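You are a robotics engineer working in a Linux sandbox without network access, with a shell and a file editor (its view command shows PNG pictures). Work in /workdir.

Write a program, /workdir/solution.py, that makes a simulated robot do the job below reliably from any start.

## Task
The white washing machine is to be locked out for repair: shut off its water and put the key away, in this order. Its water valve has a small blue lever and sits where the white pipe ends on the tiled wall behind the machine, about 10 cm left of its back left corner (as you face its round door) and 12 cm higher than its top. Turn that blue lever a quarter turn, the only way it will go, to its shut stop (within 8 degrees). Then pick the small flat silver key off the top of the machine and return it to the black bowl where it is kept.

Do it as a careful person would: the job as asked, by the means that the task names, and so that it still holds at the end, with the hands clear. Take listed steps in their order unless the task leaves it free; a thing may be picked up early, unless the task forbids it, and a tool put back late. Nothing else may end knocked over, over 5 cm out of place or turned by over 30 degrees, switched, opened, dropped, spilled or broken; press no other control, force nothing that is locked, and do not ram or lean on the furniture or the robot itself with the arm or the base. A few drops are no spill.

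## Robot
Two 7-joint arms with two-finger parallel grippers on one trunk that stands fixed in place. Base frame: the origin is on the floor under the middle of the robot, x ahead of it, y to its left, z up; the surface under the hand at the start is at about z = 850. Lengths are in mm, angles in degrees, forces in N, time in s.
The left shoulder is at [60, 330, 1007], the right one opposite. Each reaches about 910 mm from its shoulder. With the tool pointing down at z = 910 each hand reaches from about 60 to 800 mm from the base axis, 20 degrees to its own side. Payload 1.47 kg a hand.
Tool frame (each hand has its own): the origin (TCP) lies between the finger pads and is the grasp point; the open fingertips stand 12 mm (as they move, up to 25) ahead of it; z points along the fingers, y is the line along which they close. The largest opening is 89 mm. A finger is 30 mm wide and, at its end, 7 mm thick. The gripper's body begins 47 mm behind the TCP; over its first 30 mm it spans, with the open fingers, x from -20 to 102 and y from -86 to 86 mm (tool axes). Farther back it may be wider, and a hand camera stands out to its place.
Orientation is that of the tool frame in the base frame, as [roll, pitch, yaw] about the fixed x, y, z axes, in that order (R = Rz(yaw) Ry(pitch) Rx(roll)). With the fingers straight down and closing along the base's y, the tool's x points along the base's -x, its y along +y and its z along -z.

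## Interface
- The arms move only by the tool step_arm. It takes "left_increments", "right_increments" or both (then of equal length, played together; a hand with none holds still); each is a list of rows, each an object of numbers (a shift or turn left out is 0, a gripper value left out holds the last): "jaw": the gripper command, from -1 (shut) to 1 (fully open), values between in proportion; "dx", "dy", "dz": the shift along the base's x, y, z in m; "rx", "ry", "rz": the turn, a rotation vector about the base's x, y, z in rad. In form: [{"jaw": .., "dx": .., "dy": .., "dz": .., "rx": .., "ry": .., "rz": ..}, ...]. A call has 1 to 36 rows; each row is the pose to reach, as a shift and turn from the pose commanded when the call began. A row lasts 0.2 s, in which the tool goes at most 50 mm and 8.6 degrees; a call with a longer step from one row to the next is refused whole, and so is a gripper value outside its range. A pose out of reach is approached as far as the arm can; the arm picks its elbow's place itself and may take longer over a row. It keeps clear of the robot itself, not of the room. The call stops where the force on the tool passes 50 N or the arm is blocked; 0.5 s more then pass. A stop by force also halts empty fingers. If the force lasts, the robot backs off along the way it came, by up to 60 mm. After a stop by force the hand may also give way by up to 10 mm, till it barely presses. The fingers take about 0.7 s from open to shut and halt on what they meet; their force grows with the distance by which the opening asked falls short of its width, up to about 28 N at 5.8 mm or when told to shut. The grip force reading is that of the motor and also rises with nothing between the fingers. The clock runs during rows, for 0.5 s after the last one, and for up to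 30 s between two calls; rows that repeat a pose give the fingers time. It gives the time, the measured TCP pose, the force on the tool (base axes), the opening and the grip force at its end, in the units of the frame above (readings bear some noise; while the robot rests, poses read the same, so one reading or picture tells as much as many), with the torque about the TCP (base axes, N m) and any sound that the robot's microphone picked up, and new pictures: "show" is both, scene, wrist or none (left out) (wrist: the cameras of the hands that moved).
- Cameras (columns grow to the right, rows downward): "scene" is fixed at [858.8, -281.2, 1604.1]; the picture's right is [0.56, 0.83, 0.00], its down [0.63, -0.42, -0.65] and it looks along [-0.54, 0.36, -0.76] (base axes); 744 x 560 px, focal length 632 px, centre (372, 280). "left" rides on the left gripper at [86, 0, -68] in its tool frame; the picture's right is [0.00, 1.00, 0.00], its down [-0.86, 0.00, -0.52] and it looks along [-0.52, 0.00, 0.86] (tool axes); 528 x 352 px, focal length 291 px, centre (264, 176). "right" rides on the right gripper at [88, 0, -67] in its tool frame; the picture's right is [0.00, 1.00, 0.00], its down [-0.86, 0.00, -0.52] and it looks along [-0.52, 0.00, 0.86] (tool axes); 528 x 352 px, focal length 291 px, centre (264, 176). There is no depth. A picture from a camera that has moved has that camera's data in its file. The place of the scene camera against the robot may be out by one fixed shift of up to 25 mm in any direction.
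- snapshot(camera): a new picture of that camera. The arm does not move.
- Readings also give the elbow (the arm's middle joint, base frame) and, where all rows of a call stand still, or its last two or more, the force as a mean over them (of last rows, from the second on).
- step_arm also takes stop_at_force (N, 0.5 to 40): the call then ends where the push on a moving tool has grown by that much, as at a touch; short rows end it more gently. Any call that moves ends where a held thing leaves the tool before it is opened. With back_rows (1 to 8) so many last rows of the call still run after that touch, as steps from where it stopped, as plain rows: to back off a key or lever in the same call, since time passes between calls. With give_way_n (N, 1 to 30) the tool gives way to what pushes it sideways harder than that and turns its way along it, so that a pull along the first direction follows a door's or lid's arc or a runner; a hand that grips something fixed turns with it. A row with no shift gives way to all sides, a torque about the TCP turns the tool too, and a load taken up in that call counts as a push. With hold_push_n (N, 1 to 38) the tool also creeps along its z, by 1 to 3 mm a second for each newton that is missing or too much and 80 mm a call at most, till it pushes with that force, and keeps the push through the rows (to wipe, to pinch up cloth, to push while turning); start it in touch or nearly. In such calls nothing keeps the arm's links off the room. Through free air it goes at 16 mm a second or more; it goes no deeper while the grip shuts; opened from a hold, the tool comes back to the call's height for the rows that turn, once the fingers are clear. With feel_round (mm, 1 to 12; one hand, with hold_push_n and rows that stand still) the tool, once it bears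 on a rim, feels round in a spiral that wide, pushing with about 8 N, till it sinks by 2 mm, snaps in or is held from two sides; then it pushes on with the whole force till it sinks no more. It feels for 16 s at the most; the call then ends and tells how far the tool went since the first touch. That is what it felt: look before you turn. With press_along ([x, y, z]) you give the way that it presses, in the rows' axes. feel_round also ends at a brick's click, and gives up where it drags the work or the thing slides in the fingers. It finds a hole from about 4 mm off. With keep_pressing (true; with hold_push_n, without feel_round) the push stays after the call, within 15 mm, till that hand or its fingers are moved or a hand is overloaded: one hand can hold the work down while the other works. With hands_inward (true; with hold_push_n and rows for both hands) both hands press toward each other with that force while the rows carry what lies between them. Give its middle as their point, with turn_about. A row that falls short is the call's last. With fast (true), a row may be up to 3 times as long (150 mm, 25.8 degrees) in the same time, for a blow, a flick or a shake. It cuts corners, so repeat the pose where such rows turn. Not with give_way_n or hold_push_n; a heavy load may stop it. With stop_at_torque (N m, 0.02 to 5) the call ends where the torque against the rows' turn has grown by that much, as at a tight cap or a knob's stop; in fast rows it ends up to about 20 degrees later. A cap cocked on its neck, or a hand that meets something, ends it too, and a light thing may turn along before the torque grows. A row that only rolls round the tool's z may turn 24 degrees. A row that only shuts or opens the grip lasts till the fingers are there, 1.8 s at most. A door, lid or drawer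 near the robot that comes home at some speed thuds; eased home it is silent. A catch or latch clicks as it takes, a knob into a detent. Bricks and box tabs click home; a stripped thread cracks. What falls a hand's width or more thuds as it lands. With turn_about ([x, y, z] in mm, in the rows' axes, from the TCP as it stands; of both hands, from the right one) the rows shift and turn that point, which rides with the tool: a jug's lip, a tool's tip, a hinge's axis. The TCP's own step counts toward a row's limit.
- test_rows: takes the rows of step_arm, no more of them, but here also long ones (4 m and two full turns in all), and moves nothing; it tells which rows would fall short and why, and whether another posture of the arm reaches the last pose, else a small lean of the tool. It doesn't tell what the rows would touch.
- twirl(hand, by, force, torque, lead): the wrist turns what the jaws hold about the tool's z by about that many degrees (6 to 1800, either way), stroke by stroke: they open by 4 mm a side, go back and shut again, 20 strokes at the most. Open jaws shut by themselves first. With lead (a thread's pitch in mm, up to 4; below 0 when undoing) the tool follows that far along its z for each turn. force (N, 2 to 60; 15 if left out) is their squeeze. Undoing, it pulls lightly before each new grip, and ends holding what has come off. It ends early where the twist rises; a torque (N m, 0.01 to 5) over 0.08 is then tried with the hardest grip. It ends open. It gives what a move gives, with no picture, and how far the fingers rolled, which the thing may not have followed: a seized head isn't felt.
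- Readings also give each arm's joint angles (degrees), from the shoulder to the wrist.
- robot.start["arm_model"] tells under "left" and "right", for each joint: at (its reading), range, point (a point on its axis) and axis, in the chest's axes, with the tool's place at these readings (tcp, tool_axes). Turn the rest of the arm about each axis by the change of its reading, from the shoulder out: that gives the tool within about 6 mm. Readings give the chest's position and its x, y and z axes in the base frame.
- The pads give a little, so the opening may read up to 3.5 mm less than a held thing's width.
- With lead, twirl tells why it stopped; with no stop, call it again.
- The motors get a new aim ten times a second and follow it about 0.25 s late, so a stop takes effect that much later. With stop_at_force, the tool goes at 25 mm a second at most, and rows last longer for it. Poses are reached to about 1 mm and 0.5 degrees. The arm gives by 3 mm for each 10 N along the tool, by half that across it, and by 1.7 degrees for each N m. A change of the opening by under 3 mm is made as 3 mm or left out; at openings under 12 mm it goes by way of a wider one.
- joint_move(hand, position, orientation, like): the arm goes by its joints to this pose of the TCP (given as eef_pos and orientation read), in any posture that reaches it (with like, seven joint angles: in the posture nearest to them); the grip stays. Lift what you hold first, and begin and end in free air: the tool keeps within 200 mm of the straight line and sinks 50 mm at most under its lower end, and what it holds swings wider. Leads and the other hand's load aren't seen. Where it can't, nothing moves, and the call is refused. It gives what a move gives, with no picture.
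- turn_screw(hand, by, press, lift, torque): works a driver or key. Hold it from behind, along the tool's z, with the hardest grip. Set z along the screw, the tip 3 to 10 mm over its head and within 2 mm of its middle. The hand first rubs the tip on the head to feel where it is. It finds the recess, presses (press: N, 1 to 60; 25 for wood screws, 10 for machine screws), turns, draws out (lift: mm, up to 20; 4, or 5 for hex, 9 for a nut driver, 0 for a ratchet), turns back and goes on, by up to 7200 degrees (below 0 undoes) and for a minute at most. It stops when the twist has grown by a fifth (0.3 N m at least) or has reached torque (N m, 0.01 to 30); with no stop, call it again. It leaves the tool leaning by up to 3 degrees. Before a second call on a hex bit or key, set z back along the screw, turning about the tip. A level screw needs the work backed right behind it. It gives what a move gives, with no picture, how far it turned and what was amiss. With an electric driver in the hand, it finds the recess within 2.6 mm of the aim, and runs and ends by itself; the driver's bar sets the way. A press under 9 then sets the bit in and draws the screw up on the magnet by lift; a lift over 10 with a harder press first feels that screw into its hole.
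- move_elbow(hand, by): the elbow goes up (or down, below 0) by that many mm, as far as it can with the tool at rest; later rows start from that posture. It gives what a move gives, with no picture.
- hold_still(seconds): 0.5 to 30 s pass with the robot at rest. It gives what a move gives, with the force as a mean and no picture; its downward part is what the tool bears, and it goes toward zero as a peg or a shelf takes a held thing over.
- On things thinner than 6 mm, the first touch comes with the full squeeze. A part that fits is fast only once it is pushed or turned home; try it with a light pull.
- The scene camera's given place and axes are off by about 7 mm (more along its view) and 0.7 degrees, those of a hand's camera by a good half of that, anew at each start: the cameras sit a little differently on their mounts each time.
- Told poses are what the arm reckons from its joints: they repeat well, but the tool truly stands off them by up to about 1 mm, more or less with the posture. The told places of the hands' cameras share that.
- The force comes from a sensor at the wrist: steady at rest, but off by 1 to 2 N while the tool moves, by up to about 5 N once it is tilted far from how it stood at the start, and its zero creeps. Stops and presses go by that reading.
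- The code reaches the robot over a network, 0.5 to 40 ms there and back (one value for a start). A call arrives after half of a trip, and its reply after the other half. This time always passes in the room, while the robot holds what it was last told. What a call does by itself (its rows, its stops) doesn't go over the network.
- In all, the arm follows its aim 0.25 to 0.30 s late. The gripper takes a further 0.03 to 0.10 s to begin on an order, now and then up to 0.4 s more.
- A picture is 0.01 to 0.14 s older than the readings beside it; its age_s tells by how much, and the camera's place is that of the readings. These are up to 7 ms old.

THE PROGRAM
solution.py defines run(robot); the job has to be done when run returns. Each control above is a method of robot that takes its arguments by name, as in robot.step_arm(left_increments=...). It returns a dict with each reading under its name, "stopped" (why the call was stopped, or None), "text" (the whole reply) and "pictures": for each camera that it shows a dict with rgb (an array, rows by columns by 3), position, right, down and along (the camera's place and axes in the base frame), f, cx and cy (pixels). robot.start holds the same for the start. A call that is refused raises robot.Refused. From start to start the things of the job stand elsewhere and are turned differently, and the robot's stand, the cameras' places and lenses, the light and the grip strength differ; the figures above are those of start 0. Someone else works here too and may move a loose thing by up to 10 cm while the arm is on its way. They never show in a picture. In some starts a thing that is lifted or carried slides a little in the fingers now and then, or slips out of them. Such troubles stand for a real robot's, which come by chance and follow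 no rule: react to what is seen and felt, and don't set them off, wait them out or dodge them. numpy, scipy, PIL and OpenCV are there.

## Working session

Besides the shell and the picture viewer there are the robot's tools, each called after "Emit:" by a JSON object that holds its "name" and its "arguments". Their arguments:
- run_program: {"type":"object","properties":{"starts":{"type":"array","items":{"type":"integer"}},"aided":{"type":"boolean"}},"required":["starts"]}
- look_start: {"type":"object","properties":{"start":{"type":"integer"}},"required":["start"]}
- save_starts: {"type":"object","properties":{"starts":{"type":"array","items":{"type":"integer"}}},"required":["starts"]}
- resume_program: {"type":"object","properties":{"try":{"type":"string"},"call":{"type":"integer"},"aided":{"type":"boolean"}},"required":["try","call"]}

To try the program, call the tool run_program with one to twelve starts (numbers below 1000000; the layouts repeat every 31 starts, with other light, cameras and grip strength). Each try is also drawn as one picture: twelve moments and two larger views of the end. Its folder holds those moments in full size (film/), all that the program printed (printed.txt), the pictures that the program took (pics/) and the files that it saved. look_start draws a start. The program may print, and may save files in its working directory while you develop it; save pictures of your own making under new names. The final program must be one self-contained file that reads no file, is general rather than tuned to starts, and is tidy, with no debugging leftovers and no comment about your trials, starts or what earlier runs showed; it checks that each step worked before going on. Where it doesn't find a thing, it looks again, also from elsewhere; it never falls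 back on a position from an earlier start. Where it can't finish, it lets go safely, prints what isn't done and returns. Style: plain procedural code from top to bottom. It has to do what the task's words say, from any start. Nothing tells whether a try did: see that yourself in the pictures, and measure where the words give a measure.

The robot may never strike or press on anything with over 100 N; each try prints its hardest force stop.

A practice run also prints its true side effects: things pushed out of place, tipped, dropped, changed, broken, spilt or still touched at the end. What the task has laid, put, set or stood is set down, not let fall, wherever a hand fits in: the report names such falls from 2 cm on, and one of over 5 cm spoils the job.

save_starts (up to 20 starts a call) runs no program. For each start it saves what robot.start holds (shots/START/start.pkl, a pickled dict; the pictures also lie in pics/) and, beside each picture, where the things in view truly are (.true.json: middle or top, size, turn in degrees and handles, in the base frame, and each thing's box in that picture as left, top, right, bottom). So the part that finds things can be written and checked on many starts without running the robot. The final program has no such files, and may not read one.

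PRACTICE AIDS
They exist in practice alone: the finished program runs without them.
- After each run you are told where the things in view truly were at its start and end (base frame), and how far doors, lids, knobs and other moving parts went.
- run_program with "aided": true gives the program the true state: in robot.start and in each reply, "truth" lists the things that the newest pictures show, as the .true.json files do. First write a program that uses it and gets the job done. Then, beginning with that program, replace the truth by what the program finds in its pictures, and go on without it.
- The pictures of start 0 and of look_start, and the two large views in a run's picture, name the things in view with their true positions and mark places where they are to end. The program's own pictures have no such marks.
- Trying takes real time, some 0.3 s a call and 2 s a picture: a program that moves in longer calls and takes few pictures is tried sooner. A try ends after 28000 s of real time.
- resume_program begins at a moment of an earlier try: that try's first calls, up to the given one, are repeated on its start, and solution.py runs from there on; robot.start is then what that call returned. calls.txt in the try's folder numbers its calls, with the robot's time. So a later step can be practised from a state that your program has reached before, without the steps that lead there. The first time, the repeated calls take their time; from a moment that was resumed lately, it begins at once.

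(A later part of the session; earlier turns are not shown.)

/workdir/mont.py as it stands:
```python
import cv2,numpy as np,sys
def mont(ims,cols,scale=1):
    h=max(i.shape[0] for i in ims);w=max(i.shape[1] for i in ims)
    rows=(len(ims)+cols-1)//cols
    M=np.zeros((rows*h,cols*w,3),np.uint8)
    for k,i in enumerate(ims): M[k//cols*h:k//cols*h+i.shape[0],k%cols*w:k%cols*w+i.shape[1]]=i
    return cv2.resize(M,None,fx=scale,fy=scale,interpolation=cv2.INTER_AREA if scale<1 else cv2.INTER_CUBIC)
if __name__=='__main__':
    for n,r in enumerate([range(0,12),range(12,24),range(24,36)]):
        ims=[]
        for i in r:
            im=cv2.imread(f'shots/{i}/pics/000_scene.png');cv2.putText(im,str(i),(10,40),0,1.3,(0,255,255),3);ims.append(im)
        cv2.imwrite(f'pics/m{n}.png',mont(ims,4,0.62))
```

View /workdir/pics/m0.png

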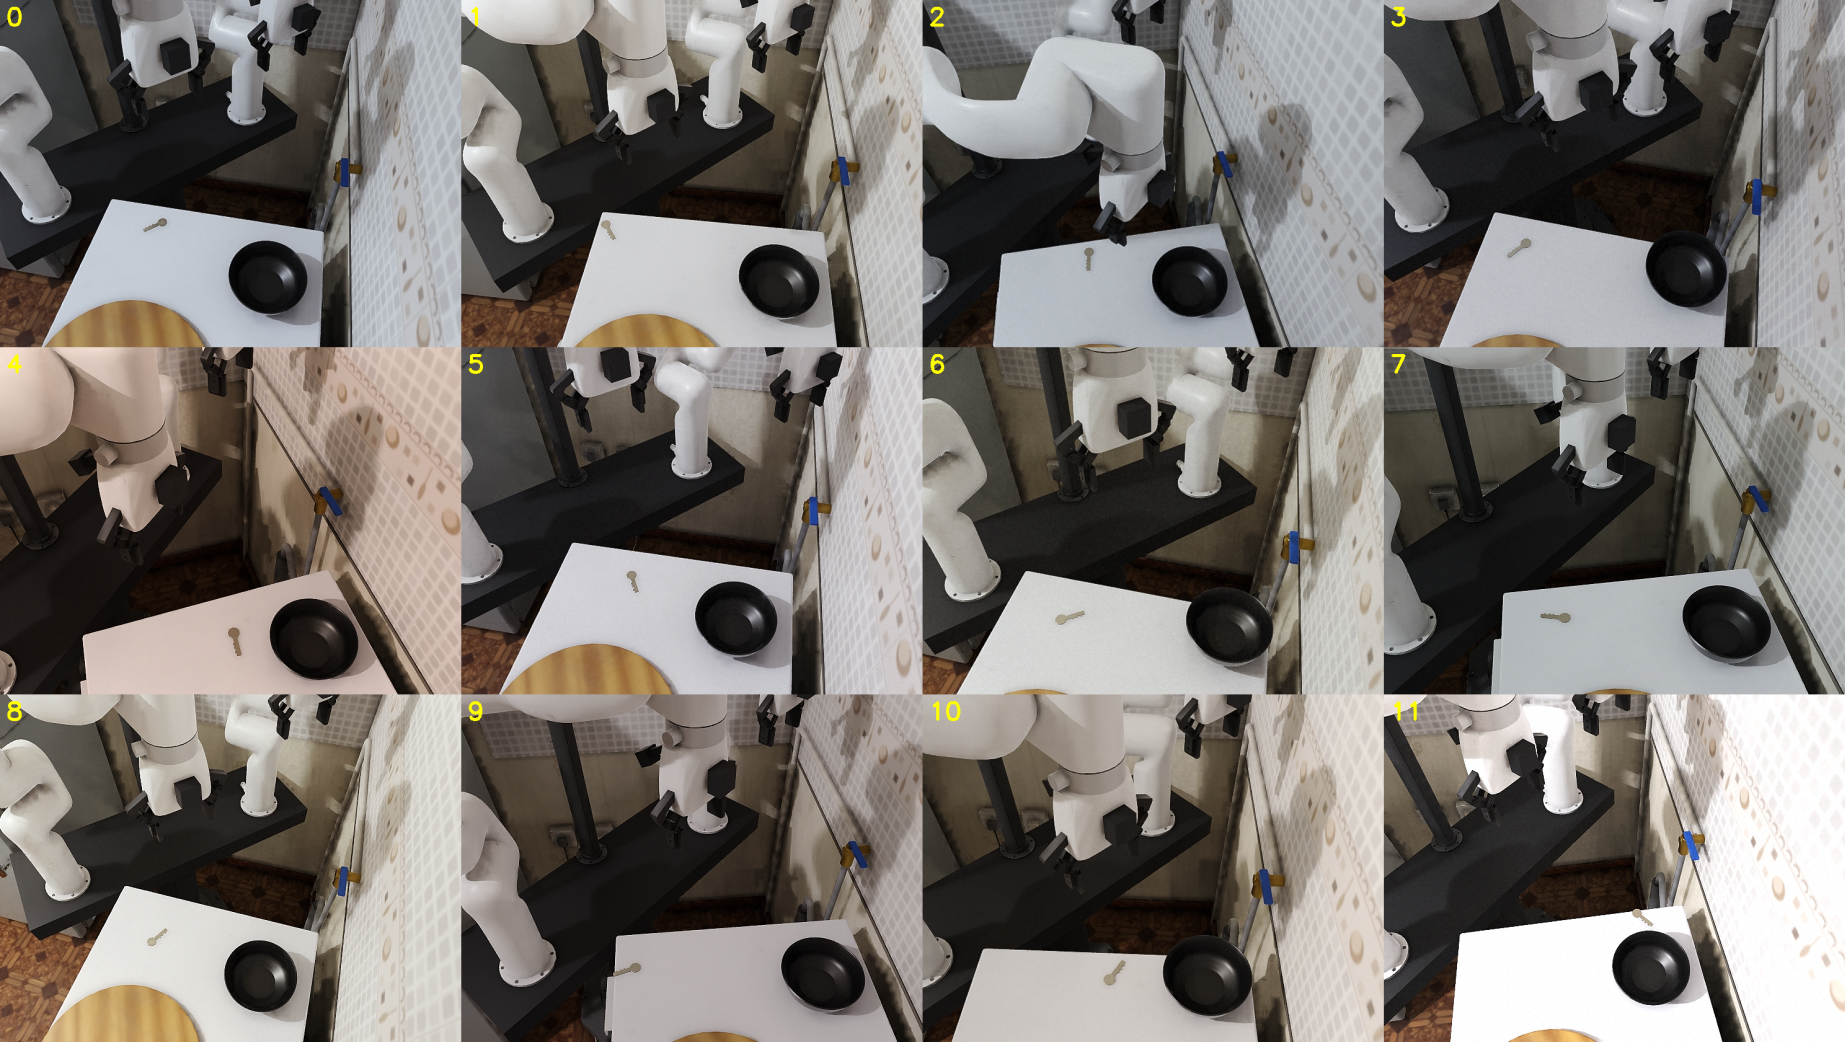

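View /workdir/pics/m1.png

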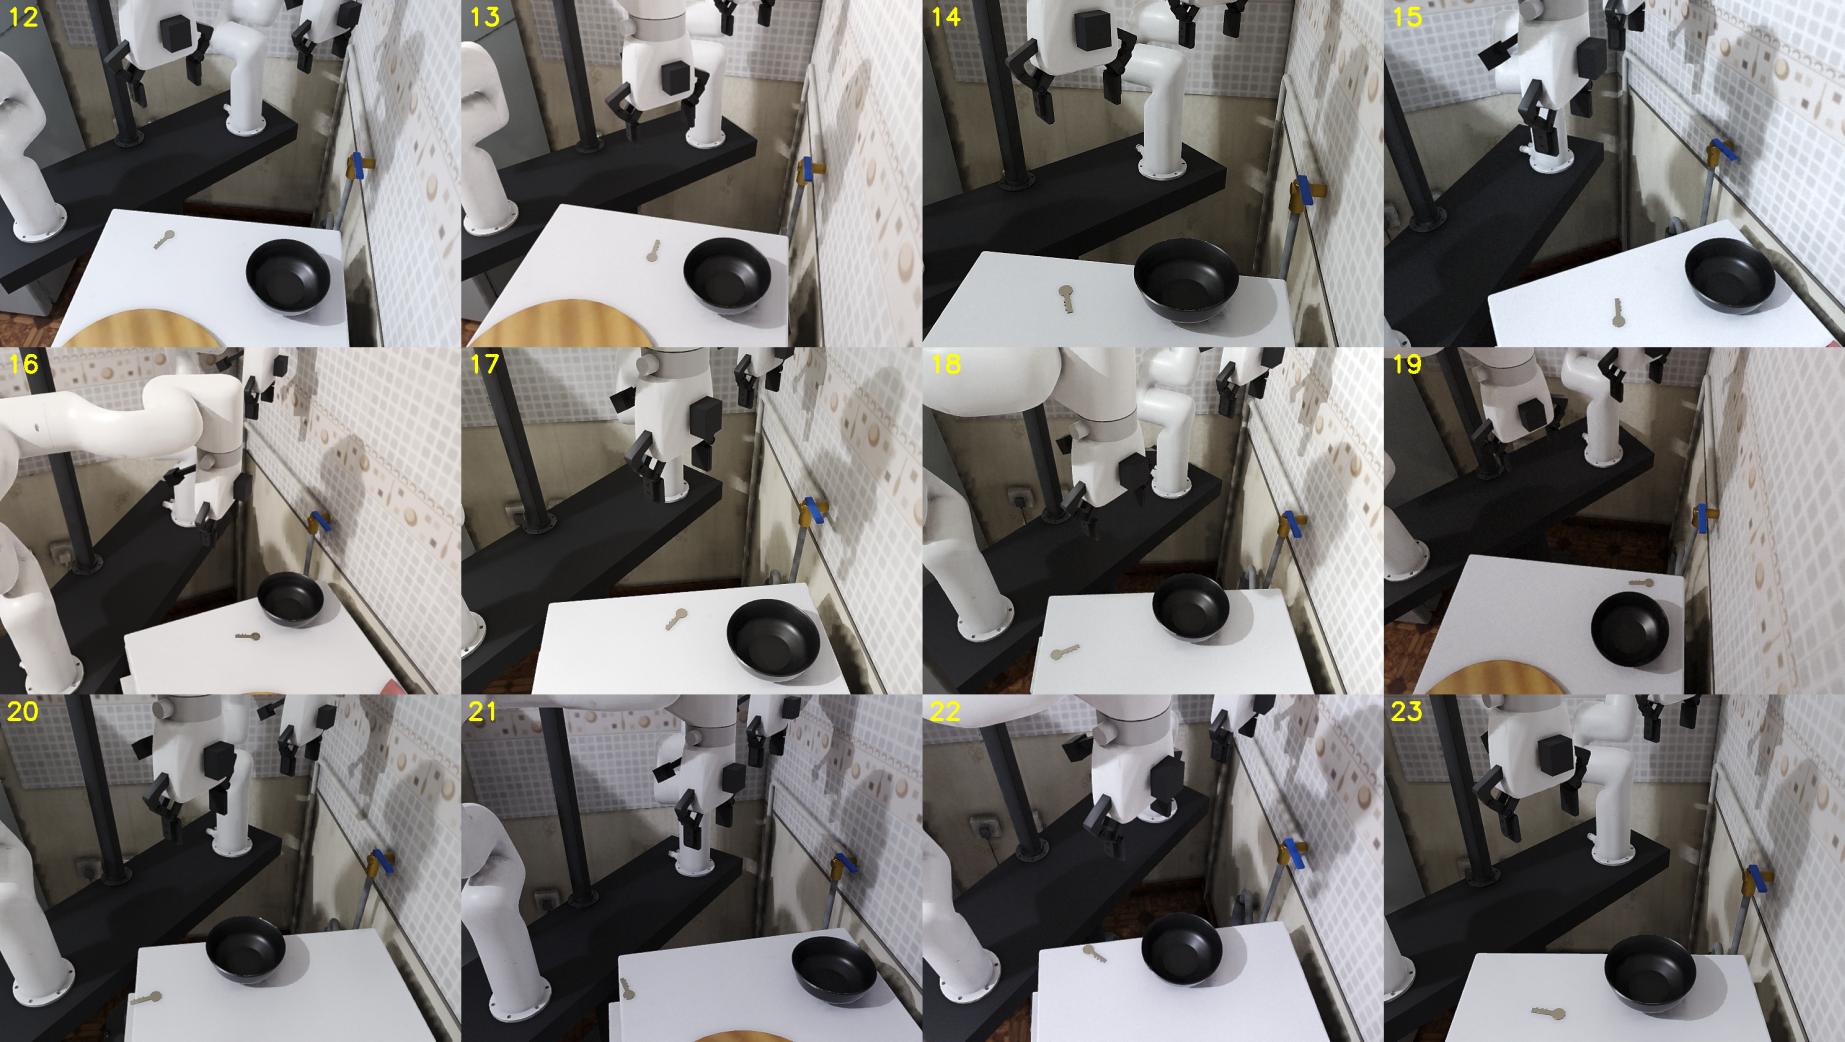

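```bash
cd /workdir; cat > z.py <<'E'
import cv2,json,numpy as np
from mont import mont
ims=[]
for i,c in [(0,'scene'),(4,'scene'),(31,'scene'),(36,'scene'),(27,'scene'),(5,'left'),(17,'left'),(25,'left'),(13,'right'),(10,'right'),(14,'scene'),(28,'scene')]:
    im=cv2.imread(f'shots/{i}/pics/000_{c}.png')
    t=[t for t in json.load(open(f'shots/{i}/pics/000_{c}.true.json'))['things'] if 'lever' in t['name']][0]
    b=t['box'];cx,cy=(b[0]+b[2])//2,(b[1]+b[3])//2
    p=cv2.copyMakeBorder(im,60,60,60,60,0)
    ims.append(cv2.resize(p[cy:cy+120,cx:cx+120],None,fx=3.5,fy=3.5,interpolation=cv2.INTER_CUBIC))
cv2.imwrite('pics/z.png',mont(ims,4))
E
python3 z.py; cat shots/2/pics/*.true.json
```

```text
{"time_s": 0.0, "things": [{"name": "washer water lever", "centre": [542.0, 229.0, 970.0], "handles": [[555.0, 216.0, 970.0]], "moves": "turns", "axis": [0.0, 0.0, 1.0], "pivot": [520.0, 251.0, 970.0], "now": 90.0, "shut_open": [0.0, 90.0], "box": [230, 234, 271, 266]}, {"name": "door key", "centre": [395.0, -89.0, 851.0], "size": [56.0, 21.0, 2.0], "yaw": -50.0, "tilt": 0, "foot_top_z": [850.0, 852.0], "box": [43, 119, 68, 144]}, {"name": "black bowl", "centre": [612.0, -25.0, 878.0], "size": [150.0, 146.0, 56.0], "yaw": -45.0, "tilt": 0, "foot_top_z": [850.0, 906.0], "box": [73, 214, 157, 272]}, {"name": "round wooden board", "centre": [624.0, -350.0, 858.0], "size": [326.0, 326.0, 16.0], "yaw": -15.0, "tilt": 0, "foot_top_z": [850.0, 866.0], "box": [0, 193, 54, 296]}, {"name": "pink rag", "centre": [837.0, -181.0, 871.0], "corners": [[955.0, -222.0, 853.0], [783.0, -77.0, 876.0], [741.0, -194.0, 854.0], [849.0, -255.0, 881.0]], "top_z": 903.0, "own_corners": [[817.0, -103.0, 854.0], [831.0, -231.0, 853.0], [955.0, -222.0, 853.0], [741.0, -194.0, 854.0]], "lies_open": 0.31, "box":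 [42, 277, 88, 326]}, {"name": "washing machine soap drawer", "centre": [363.0, -216.0, 770.0], "handles": [[286.0, -287.0, 751.0]], "moves": "slides", "axis": [-0.71, -0.71, 0.0], "now": 0.0, "shut_open": [0.0, 200.0]}]}{"time_s": 0.0, "things": [{"name": "washer water lever", "centre": [542.0, 229.0, 970.0], "handles": [[555.0, 216.0, 970.0]], "moves": "turns", "axis": [0.0, 0.0, 1.0], "pivot": [520.0, 251.0, 970.0], "now": 90.0, "shut_open": [0.0, 90.0]}, {"name": "door key", "centre": [395.0, -89.0, 851.0], "size": [56.0, 21.0, 2.0], "yaw": -50.0, "tilt": 0, "foot_top_z": [850.0, 852.0]}, {"name": "black bowl", "centre": [612.0, -25.0, 878.0], "size": [150.0, 146.0, 56.0], "yaw": -45.0, "tilt": 0, "foot_top_z": [850.0, 906.0], "box": [247, 110, 381, 226]}, {"name": "round wooden board", "centre": [624.0, -350.0, 858.0], "size": [326.0, 326.0, 16.0], "yaw": -15.0, "tilt": 0, "foot_top_z": [850.0, 866.0], "box": [0, 25, 185, 257]}, {"name": "pink rag", "centre": [837.0, -181.0, 871.0], "corners": [[955.0, -222.0, 853.0], [783.0, -77.0, 876.0], [741.0, -194.0, 854.0], [849.0, -255.0, 881.0]], "top_z": 903.0, "own_corners": [[817.0, -103.0, 854.0], [831.0, -231.0, 853.0], [955.0, -222.0, 853.0], [741.0, -194.0, 854.0]], "lies_open": 0.31, "box": [154, 230, 269, 322]}, {"name": "washing machine soap drawer", "centre": [363.0, -216.0, 770.0], "handles": [[286.0, -287.0, 751.0]], "moves": "slides", "axis": [-0.71, -0.71, 0.0], "now": 0.0, "shut_open": [0.0, 200.0]}]}{"time_s": 0.0, "things": [{"name": "washer water lever", "centre": [542.0, 229.0, 970.0], "handles": [[555.0, 216.0, 970.0]], "moves": "turns", "axis": [0.0, 0.0, 1.0], "pivot": [520.0, 251.0, 970.0], "now": 90.0, "shut_open": [0.0, 90.0], "box": [475, 243, 501, 287]}, {"name": "door key", "centre": [395.0, -89.0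, 851.0], "size": [56.0, 21.0, 2.0], "yaw": -50.0, "tilt": 0, "foot_top_z": [850.0, 852.0], "box": [261, 399, 276, 437]}, {"name": "black bowl", "centre": [612.0, -25.0, 878.0], "size": [150.0, 146.0, 56.0], "yaw": -45.0, "tilt": 0, "foot_top_z": [850.0, 906.0], "box": [370, 397, 492, 513]}, {"name": "round wooden board", "centre": [624.0, -350.0, 858.0], "size": [326.0, 326.0, 16.0], "yaw": -15.0, "tilt": 0, "foot_top_z": [850.0, 866.0], "box": [245, 555, 318, 560]}, {"name": "pink rag", "centre": [837.0, -181.0, 871.0], "corners": [[955.0, -222.0, 853.0], [783.0, -77.0, 876.0], [741.0, -194.0, 854.0], [849.0, -255.0, 881.0]], "top_z": 903.0, "own_corners": [[817.0, -103.0, 854.0], [831.0, -231.0, 853.0], [955.0, -222.0, 853.0], [741.0, -194.0, 854.0]], "lies_open": 0.31}, {"name": "washing machine soap drawer", "centre": [363.0, -216.0, 770.0], "handles": [[286.0, -287.0, 751.0]], "moves": "slides", "axis": [-0.71, -0.71, 0.0], "now": 0.0, "shut_open": [0.0, 200.0], "box": [114, 471, 123, 559]}]}
```

View /workdir/pics/z.png

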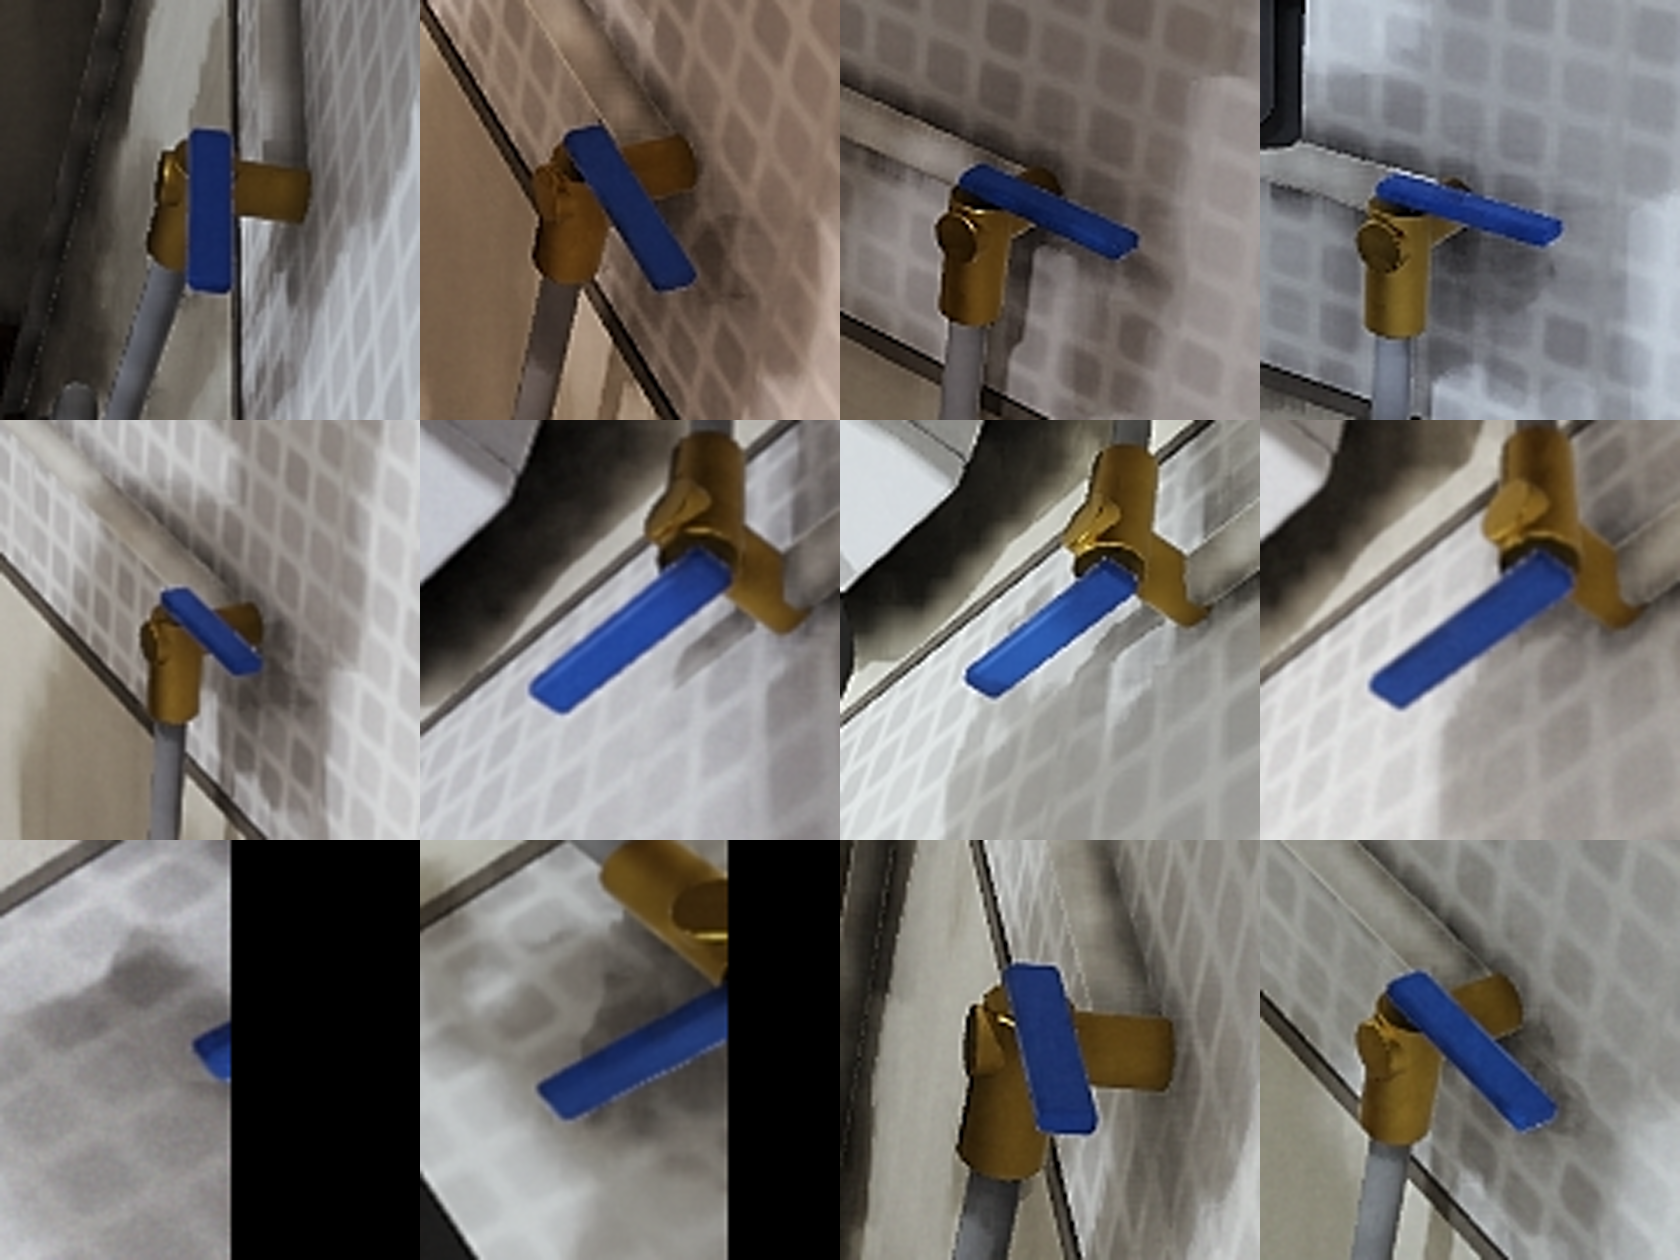

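```bash
cd /workdir; cat > lib.py <<'E'
import numpy as np, cv2, pickle
from scipy.spatial.transform import Rotation as Rot
UP=np.array([0,0,1.])
S={}
def pose(hand):
    r=S['last']
    return np.array(r[hand+'_eef_pos'],float), Rot.from_euler('xyz',r[hand+'_orientation'],degrees=True).as_matrix()
def rows_to(hand,way,step=40,turn=7.5):
    p0,R0=pose(hand); rows=[]; p,R=p0,R0
    for q,Q in way:
        v=Rot.from_matrix(Q@R.T).as_rotvec()
        n=max(1,int(np.ceil(max(np.linalg.norm(q-p)/step,np.degrees(np.linalg.norm(v))/turn))))
        for k in range(1,n+1):
            d=(p+(q-p)*k/n-p0)/1000; w=Rot.from_matrix(Rot.from_rotvec(v*k/n).as_matrix()@R@R0.T).as_rotvec()
            rows.append(dict(dx=d[0],dy=d[1],dz=d[2],rx=w[0],ry=w[1],rz=w[2]))
        p,R=q,Q
    return [{k:float(x) for k,x in r.items()} for r in rows]
def go(robot,hand,p,R=None,jaw=None,step=40,turn=7.5,hold=0,quiet=False,**kw):
    p=np.array(p,float)
    if R is None: R=pose(hand)[1]
    while True:
        rows=rows_to(hand,[(p,R)],step,turn)
        rows+= [dict(rows[-1]) for _ in range(hold)]
        if jaw is not None:
            for r in rows: r['jaw']=float(jaw)
        r=robot.step_arm(**{hand+'_increments':rows[:36]},**kw); S['last']=r
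        if len(rows)<=36 or r['stopped']: break
    if not quiet: rep(hand,p)
    return r
def rep(hand,p=None):
    r=S['last']
    print('t',r['t'],hand,'want',None if p is None else np.round(p,1),'at',r[hand+'_eef_pos'],r[hand+'_orientation'],'F',r[hand+'_force'],'T',r[hand+'_wrist_torque'],'w',r[hand+'_gripper_width'],r[hand+'_finger_force'],'J',r[hand+'_joint angles'],'stop',r['stopped'])
def frame(x,z):
    z=np.array(z,float);z/=np.linalg.norm(z);x=np.array(x,float);x=x-z*(x@z);x/=np.linalg.norm(x)
    return np.column_stack([x,np.cross(z,x),z])
def snap(robot,cam,name=None):
    r=robot.snapshot(camera=cam)
    p=r['pictures'][cam]
    if name: pickle.dump((p,{k:v for k,v in S['last'].items() if k!='pictures'},r.get('truth')),open(name+'.pkl','wb'))
    return p
def thing(r,name):
    return [t for t in r['truth'] if name in t['name']][0]
E
cat lib.py > solution.py; cat >> solution.py <<'E'
def run(robot):
    S['last']=robot.start
    print(robot.start['truth'])
    L=thing(robot.start,'lever'); P=np.array(L['pivot']); u=np.array(L['handles'][0])-P; u/=np.linalg.norm(u); n=np.cross(u,UP)
    print(u,n)
    r=robot.snapshot(camera='scene'); print(r.keys(), r['text'])
    # look at the wall
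    t=np.radians(45)
    go(robot,'left',P+n*200+UP*150,frame(n,-UP*np.cos(t)-n*np.sin(t)))
    snap(robot,'left','a0')
    go(robot,'left',P+n*110+UP*90+u*30,frame(n,-UP))
    snap(robot,'left','a1')
    t=np.radians(20)
    R=frame(u,-UP*np.cos(t)-n*np.sin(t))
    go(robot,'left',P+n*110+UP*120+u*60,frame(n+u,-UP))
    snap(robot,'left','a2')
    go(robot,'left',P+n*80+UP*100+u*60,R)
    snap(robot,'left','a3');snap(robot,'scene','a4')
    go(robot,'left',P+n*60+UP*40+u*60,R)
    snap(robot,'left','a5');snap(robot,'scene','a6')
    print(S['last']['text'])
E
```

```text
(no output)
```

Emit:
{"name": "run_program", "arguments": {"starts": [0], "aided": true}}

```text
start 0: the program ran to its end; ended at 9 s after 13 calls; force stops 0; side effects: none; picture: runs/003_start0/film.png
truly, at the start (base frame, mm): washer water lever middle [542.0, 229.0, 970.0], turned to 90.0 degrees (shut 0.0, open 90.0); door key middle [356.0, -141.0, 851.0], turned -95.0 degrees; black bowl middle [612.0, -25.0, 878.0], turned -45.0 degrees
truly, at the end (base frame, mm): washer water lever middle [542.0, 229.0, 970.0], turned to 90.0 degrees (shut 0.0, open 90.0); door key middle [356.0, -141.0, 851.0], turned -95.0 degrees; black bowl middle [612.0, -25.0, 878.0], turned -45.0 degrees
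truly, parts that move: washer water lever turns from 0 (shut) to 90 (open) degrees: 90 at the start, 90 to 90 on the way, 90 at the end
[{'name': 'washer water lever', 'centre': [542.0, 229.0, 970.0], 'handles': [[555.0, 216.0, 970.0]], 'moves': 'turns', 'axis': [0.0, 0.0, 1.0], 'pivot': [520.0, 251.0, 970.0], 'now': 90.0, 'shut_open': [0.0, 90.0]}, {'name': 'door key', 'centre': [356.0, -141.0, 851.0], 'size': [56.0, 21.0, 2.0], 'yaw': -95.0, 'tilt': 0, 'foot_top_z': [850.0, 852.0]}, {'name': 'black bowl', 'centre': [612.0, -25.0, 878.0], 'size': [150.0, 146.0, 56.0], 'yaw': -45.0, 'tilt': 0, 'foot_top_z': [850.0, 906.0]}]
[ 0.70710678 -0.70710678  0.        ] [-0.70710678 -0.70710678  0.        ]
dict_keys(['stopped', 'text', 'taken', 'truth', 'pictures']) taken
t 2.4 left want [ 378.6  109.6 1120. ] at [379.1, 109.2, 1120.2] [-179.6, 44.9, -134.7] F [0.3, 0.4, 0.4] T [-0.08, 0.08, -0.05] w 89.0 0.0 J [52.2, -16.1, 7.1, 117.5, -41.4, 91.2, -72.1] stop None
t 4.2 left want [ 463.4  152.  1060. ] at [462.9, 151.9, 1060.1] [179.7, 0.2, -135.1] F [0.4, -0.1, 0.0] T [0.01, 0.06, 0.0] w 89.0 0.0 J [45.1, -7.9, -19.6, 109.6, -3.0, 78.0, -108.8] stop None
t 6.2 left want [ 484.6  130.8 1090. ] at [485.1, 131.5, 1089.5] [179.8, -0.2, -90.3] F [0.2, 0.1, 0.2] T [0.0, 0.02, 0.0] w 89.0 0.1 J [42.4, -1.7, -17.2, 98.7, -0.2, 83.0, -65.0] stop None
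t 8.2 left want [ 505.9  152.  1070. ] at [505.4, 152.0, 1070.2] [-159.7, -0.1, -44.5] F [0.5, -0.2, 0.1] T [0.02, 0.09, 0.0] w 89.0 0.1 J [41.5, -5.2, -10.2, 108.7, -21.6, 72.6, -7.4] stop None
t 9.2 left want [ 520.   166.1 1010. ] at [520.1, 166.1, 1010.0] [-159.8, 0.2, -45.2] F [0.0, 0.1, 0.3] T [-0.02, 0.03, -0.03] w 89.0 0.0 J [39.5, -2.7, -11.6, 115.9, -22.5, 62.7, -7.7] stop None
t: 9.2
left_eef_pos: [520.1, 166.1, 1010.0]
left_orientation: [-159.8, 0.2, -45.2]
left_force: [0.0, 0.1, 0.3]
left_wrist_torque: [-0.02, 0.03, -0.03]
left_gripper_width: 89.0
left_finger_force: 0.0
left_joint angles: [39.5, -2.7, -11.6, 115.9, -22.5, 62.7, -7.7]
left_elbow: [96.1, 314.0, 1302.0]
right_eef_pos: [384.8, -72.6, 1200.4]
right_orientation: [-180.0, 0.0, -180.0]
right_force: [0.0, 0.1, -0.2]
right_wrist_torque: [-0.02, 0.02, 0.0]
right_gripper_width: 89.0
right_finger_force: 0.1
right_joint angles: [33.0, -6.8, 4.8, 85.5, 0.6, 101.3, -142.1]
right_elbow: [72.1, -317.0, 1304.0]
left joints allow a turn about the tool's z of: [160.0, -180.0]
chest position: [-0.2, -0.1, 1007.1]
chest axes: [[1.0, 0.0, 0.0001], [0.0, 1.0, 0.0], [-0.0001, 0.0, 1.0]]
```

```bash
cd /workdir; ls -R runs/003_start0; cat runs/003_start0/calls.txt; cat > v.py <<'E'
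import sys,glob,cv2,os
from mont import mont
d=sys.argv[1]; pat=sys.argv[2] if len(sys.argv)>2 else '*'
cols=int(sys.argv[3]) if len(sys.argv)>3 else 3
sc=float(sys.argv[4]) if len(sys.argv)>4 else 1
fs=sorted(f for p in pat.split(',') for f in glob.glob(f'{d}/pics/{p}.png'))
ims=[]
for f in fs:
    im=cv2.imread(f);cv2.putText(im,os.path.basename(f)[:-4],(5,18),0,.6,(0,255,255),2);ims.append(im)
cv2.imwrite('pics/v.png',mont(ims,cols,sc))
E
python3 v.py runs/003_start0 '*left' 3 1.1
```

```text
runs/003_start0:
a0.pkl
a1.pkl
a2.pkl
a3.pkl
a4.pkl
a5.pkl
a6.pkl
calls.txt
film
film.png
pics
printed.txt
solution.py

runs/003_start0/film:
00_0s.png
01_0s.png
02_0s.png
03_0s.png
04_6s.png
05_6s.png
06_8s.png
07_8s.png
08_9s.png
09_9s.png
10_9s.png
11_9s.png

runs/003_start0/pics:
000_left.json
000_left.png
000_right.json
000_right.png
000_scene.json
000_scene.png
001_scene.json
001_scene.png
003_left.json
003_left.png
005_left.json
005_left.png
008_left.json
008_left.png
010_left.json
010_left.png
011_scene.json
011_scene.png
013_left.json
013_left.png
014_scene.json
014_scene.png
1 0.0 s snapshot
2 2.4 s step_arm
3 2.4 s snapshot
4 4.2 s step_arm
5 4.2 s snapshot
6 6.2 s step_arm
7 6.2 s snapshot
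8 8.2 s step_arm
9 8.2 s snapshot
10 8.2 s snapshot
11 9.2 s step_arm
12 9.2 s snapshot
13 9.2 s snapshot
```

View /workdir/pics/v.png

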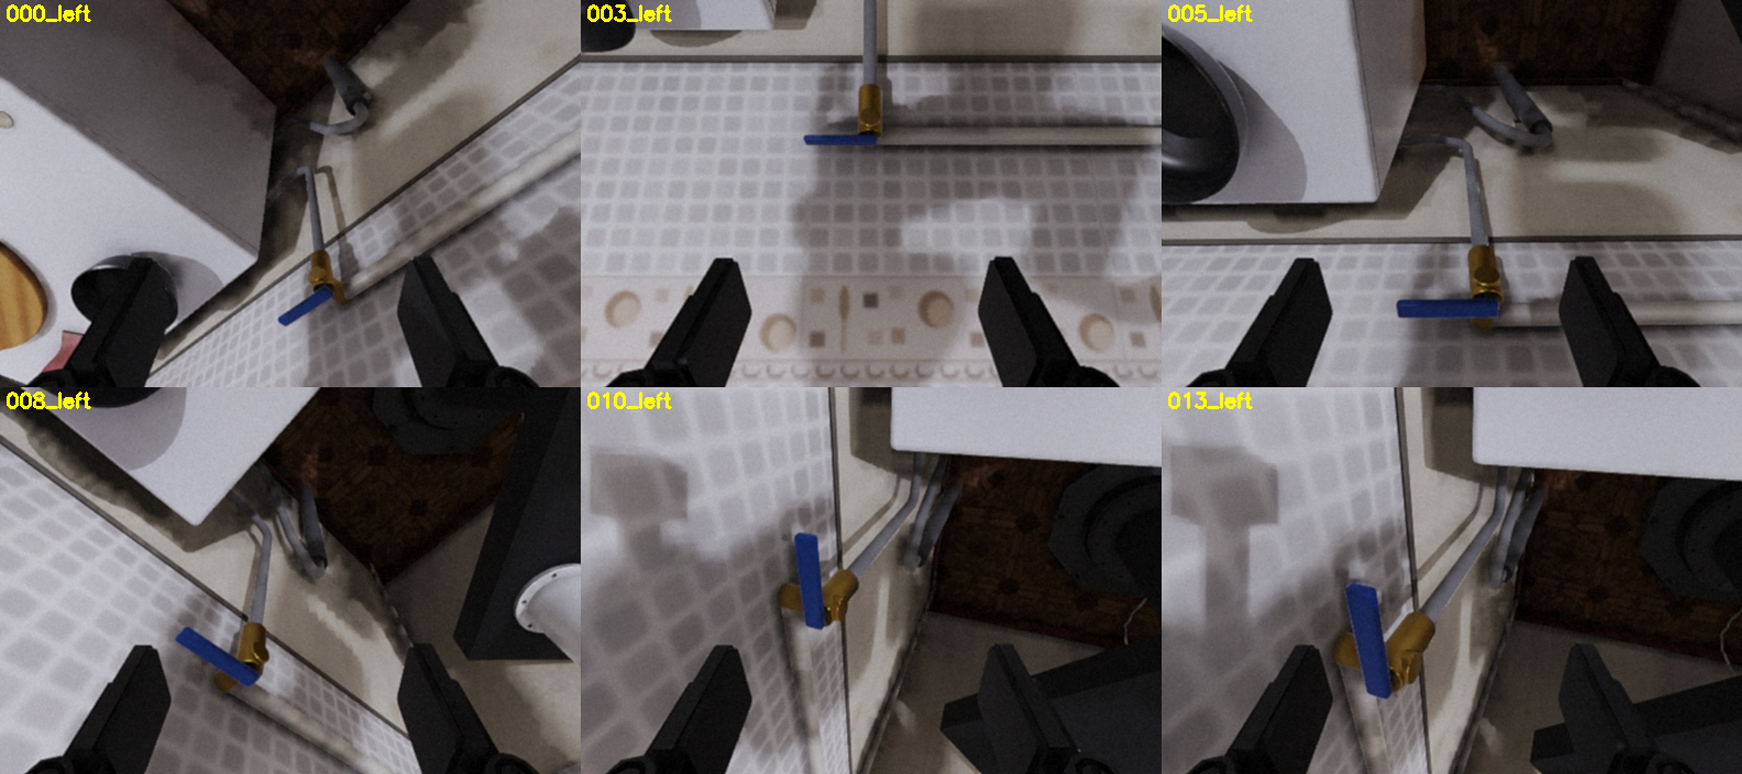

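View /workdir/runs/003_start0/film.png

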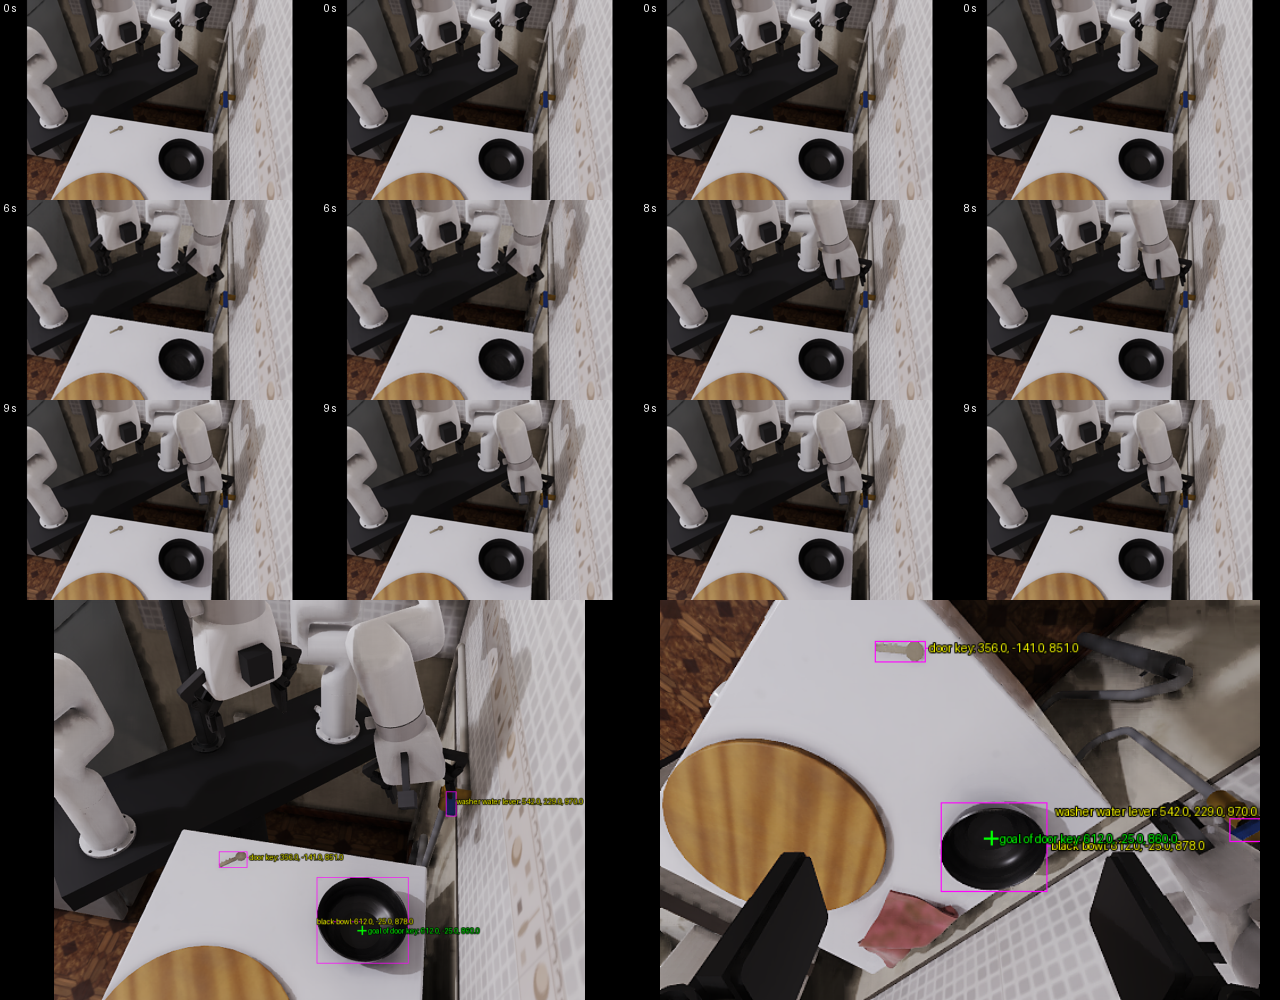

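```bash
cd /workdir; cat > fit1.py <<'E'
import pickle,numpy as np,cv2,itertools
from scipy.optimize import least_squares
from scipy.spatial.transform import Rotation as Rot
def proj(p,X):
    d=np.asarray(X)-p['position'];z=d@p['along']
    return np.stack([p['cx']+p['f']*(d@p['right'])/z,p['cy']+p['f']*(d@p['down'])/z],-1)
def outline(p):
    a=p['rgb'].astype(np.float32)
    b=a[...,2]-(a[...,0]+a[...,1])/2
    m=(b>25)&(a[...,2]>1.6*a[...,0])
    n,l,st,_=cv2.connectedComponentsWithStats(m.astype(np.uint8))
    k=1+np.argmax(st[1:,4]);m=l==k
    lv=np.median(b[m])/2
    B=cv2.resize(b*cv2.dilate(m.astype(np.uint8),np.ones((7,7))),None,fx=4,fy=4,interpolation=cv2.INTER_LINEAR)
    c=max(cv2.findContours((B>lv).astype(np.uint8),cv2.RETR_EXTERNAL,cv2.CHAIN_APPROX_NONE)[0],key=len)[:,0]
    return (c+.5)/4
V=[pickle.load(open(f'runs/003_start0/a{i}.pkl','rb'))[0] for i in (0,1,2,3,5)]
O=[outline(p) for p in V]
D=np.array([[np.cos(a),np.sin(a)] for a in np.radians(np.arange(0,360,10))])
def cam(p,e):
    A=np.column_stack([p['right'],p['down'],p['along']]);q=dict(p)
    q['position']=p['position']+A@e[:3];A=A@Rot.from_rotvec(np.radians(e[3:6])).as_matrix()
    q['right'],q['down'],q['along']=A.T;return q
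def res(x,full=False):
    c=x[:3];u=np.array([np.cos(x[3]),np.sin(x[3]),0]);n=np.cross(u,[0,0,1])
    X=np.array([c+u*a*x[4]/2+n*b*x[5]/2+np.array([0,0,h*x[6]/2]) for a,b,h in itertools.product((-1,1),repeat=3)])
    r=[]
    for p,o in zip(V,O):
        r+=list((proj(cam(p,x[7:]),X)@D.T).max(0)-(o@D.T).max(0))
    return np.r_[r,x[7:10]/3*1,x[10:]/.3*1]
s=least_squares(res,[542,229,970,-.785,70,14,5,0,0,0,0,0,0])
print(s.x.round(2),np.degrees(s.x[3]),np.std(s.fun))
V2=[cam(p,s.x[7:]) for p in V]
def ray(p,px): 
    d=p['along']+p['right']*(px[0]-p['cx'])/p['f']+p['down']*(px[1]-p['cy'])/p['f'];return d/np.linalg.norm(d)
P=np.array([520,251,970.]);u=np.array([1,-1,0])/2**.5;n=np.cross(u,[0,0,1])
# wall distance by photometric agreement
g=[cv2.cvtColor(p['rgb'],cv2.COLOR_RGB2GRAY).astype(np.float32) for p in V2]
g=[cv2.GaussianBlur(a,(0,0),.8)-cv2.GaussianBlur(a,(0,0),4) for a in g]
U,Z=np.meshgrid(np.arange(80,160,1.),np.arange(-60,20,1.))
for d in range(28,60,2):
    X=P+U[...,None]*u+Z[...,None]*np.array([0,0,1])-n*d
    I=[cv2.remap(a,*(proj(p,X)-.5).astype(np.float32).transpose(2,0,1),cv2.INTER_LINEAR).ravel() for a,p in zip(g,V2)]
    C=np.corrcoef(I);print(d,C[0,1].round(2),C[0,2].round(2),C[1,2].round(2),C[1,3].round(2))
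E
python3 fit1.py; python3 - <<'E'
import cv2
from mont import mont
a=cv2.imread('/workdir/runs/003_start0/pics/014_scene.png')[60:360,380:640]
b=cv2.imread('/workdir/runs/003_start0/pics/011_scene.png')[30:330,380:640]
cv2.imwrite('/workdir/pics/z.png',mont([a,b],2,3.2))
E
```

```text
[ 5.4084e+02  2.2872e+02  9.7123e+02 -7.9000e-01  7.4610e+01  1.3000e+01
  4.3800e+00  1.7400e+00  2.6000e-01 -7.0500e+00  2.9000e-01  2.5000e-01
  1.7000e-01] -45.231373711711214 0.452099826534681
28 0.13 -0.0 0.04 0.01
30 0.13 0.1 0.04 0.01
32 0.13 0.19 0.04 0.03
34 0.13 0.28 0.04 0.07
36 0.13 0.34 0.05 0.12
38 0.12 0.35 0.05 0.14
40 0.12 0.32 0.05 0.13
42 0.11 0.26 0.04 0.11
44 0.1 0.18 0.04 0.08
46 0.09 0.1 0.03 0.03
48 0.09 0.02 0.01 -0.04
50 0.09 -0.07 -0.0 -0.07
52 0.08 -0.14 -0.01 -0.06
54 0.07 -0.18 -0.01 -0.07
56 0.05 -0.2 -0.01 -0.07
58 0.04 -0.18 -0.01 -0.06
```

View /workdir/pics/z.png

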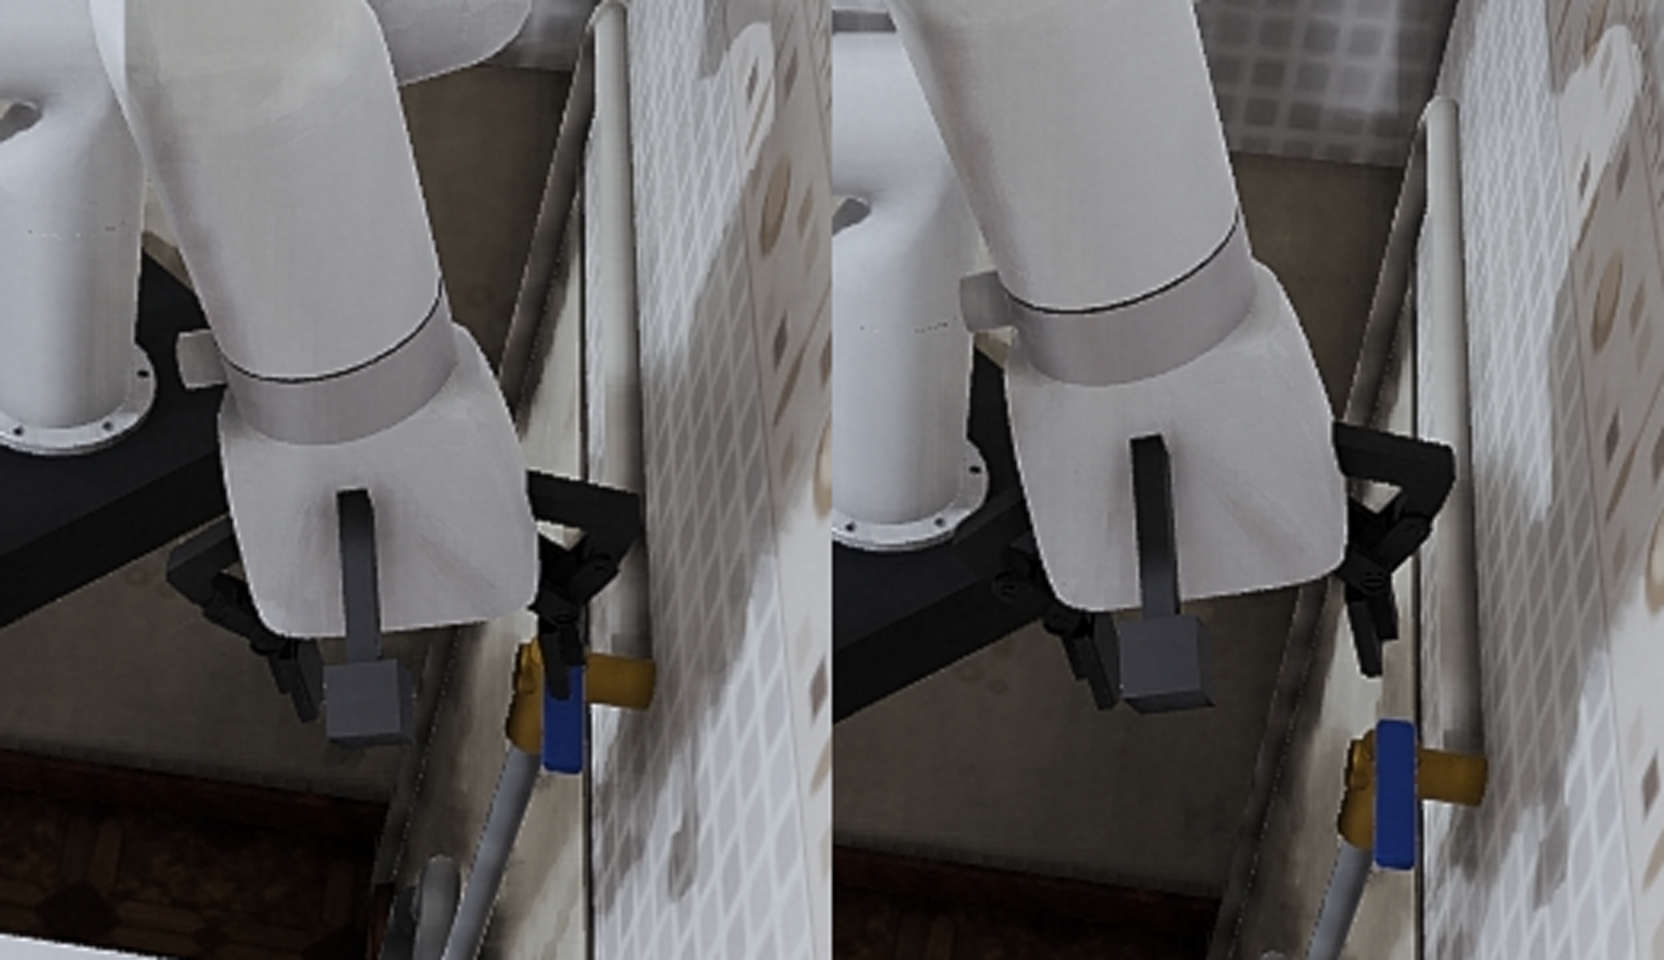

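```bash
cd /workdir; cat lib.py > solution.py; cat >> solution.py <<'E'
def run(robot):
    S['last']=robot.start
    L=thing(robot.start,'lever'); P=np.array(L['pivot']); u=np.array(L['handles'][0])-P; u/=np.linalg.norm(u); n=np.cross(u,UP)
    t=np.radians(27)
    R=frame(u,-UP*np.cos(t)-n*np.sin(t))
    C=np.array([-15,-44.5,0])
    def tcp(th,gap=0):
        th=np.radians(th)
        return P+52*(u*np.cos(th)+n*np.sin(th))+(7+gap)*(u*np.sin(th)-n*np.cos(th))+UP*2.5-R@C
    go(robot,'left',P+n*120+UP*130+u*40,frame(n+u,-UP))
    go(robot,'left',tcp(0,8)-R[:,2]*50,R)
    go(robot,'left',tcp(0,8),R,step=5,stop_at_force=4)
    snap(robot,'left','a0');snap(robot,'scene','a1')
    go(robot,'left',tcp(0,-3),R,step=2,stop_at_force=2)
    for th in range(10,100,10):
        r=go(robot,'left',tcp(th),R,step=3)
        if th in(40,90):
            r=robot.snapshot(camera='left'); print(thing(r,'lever')['now'])
    r=go(robot,'left',tcp(100),R,step=1,stop_at_force=6)
    print(r['text'])
    r=robot.snapshot(camera='scene'); print(thing(r,'lever')['now'])
    p,_=pose('left')
    go(robot,'left',p+u*12)
    go(robot,'left',p+u*12-R[:,2]*70)
    snap(robot,'left','a2')
E
```

```text
(no output)
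```

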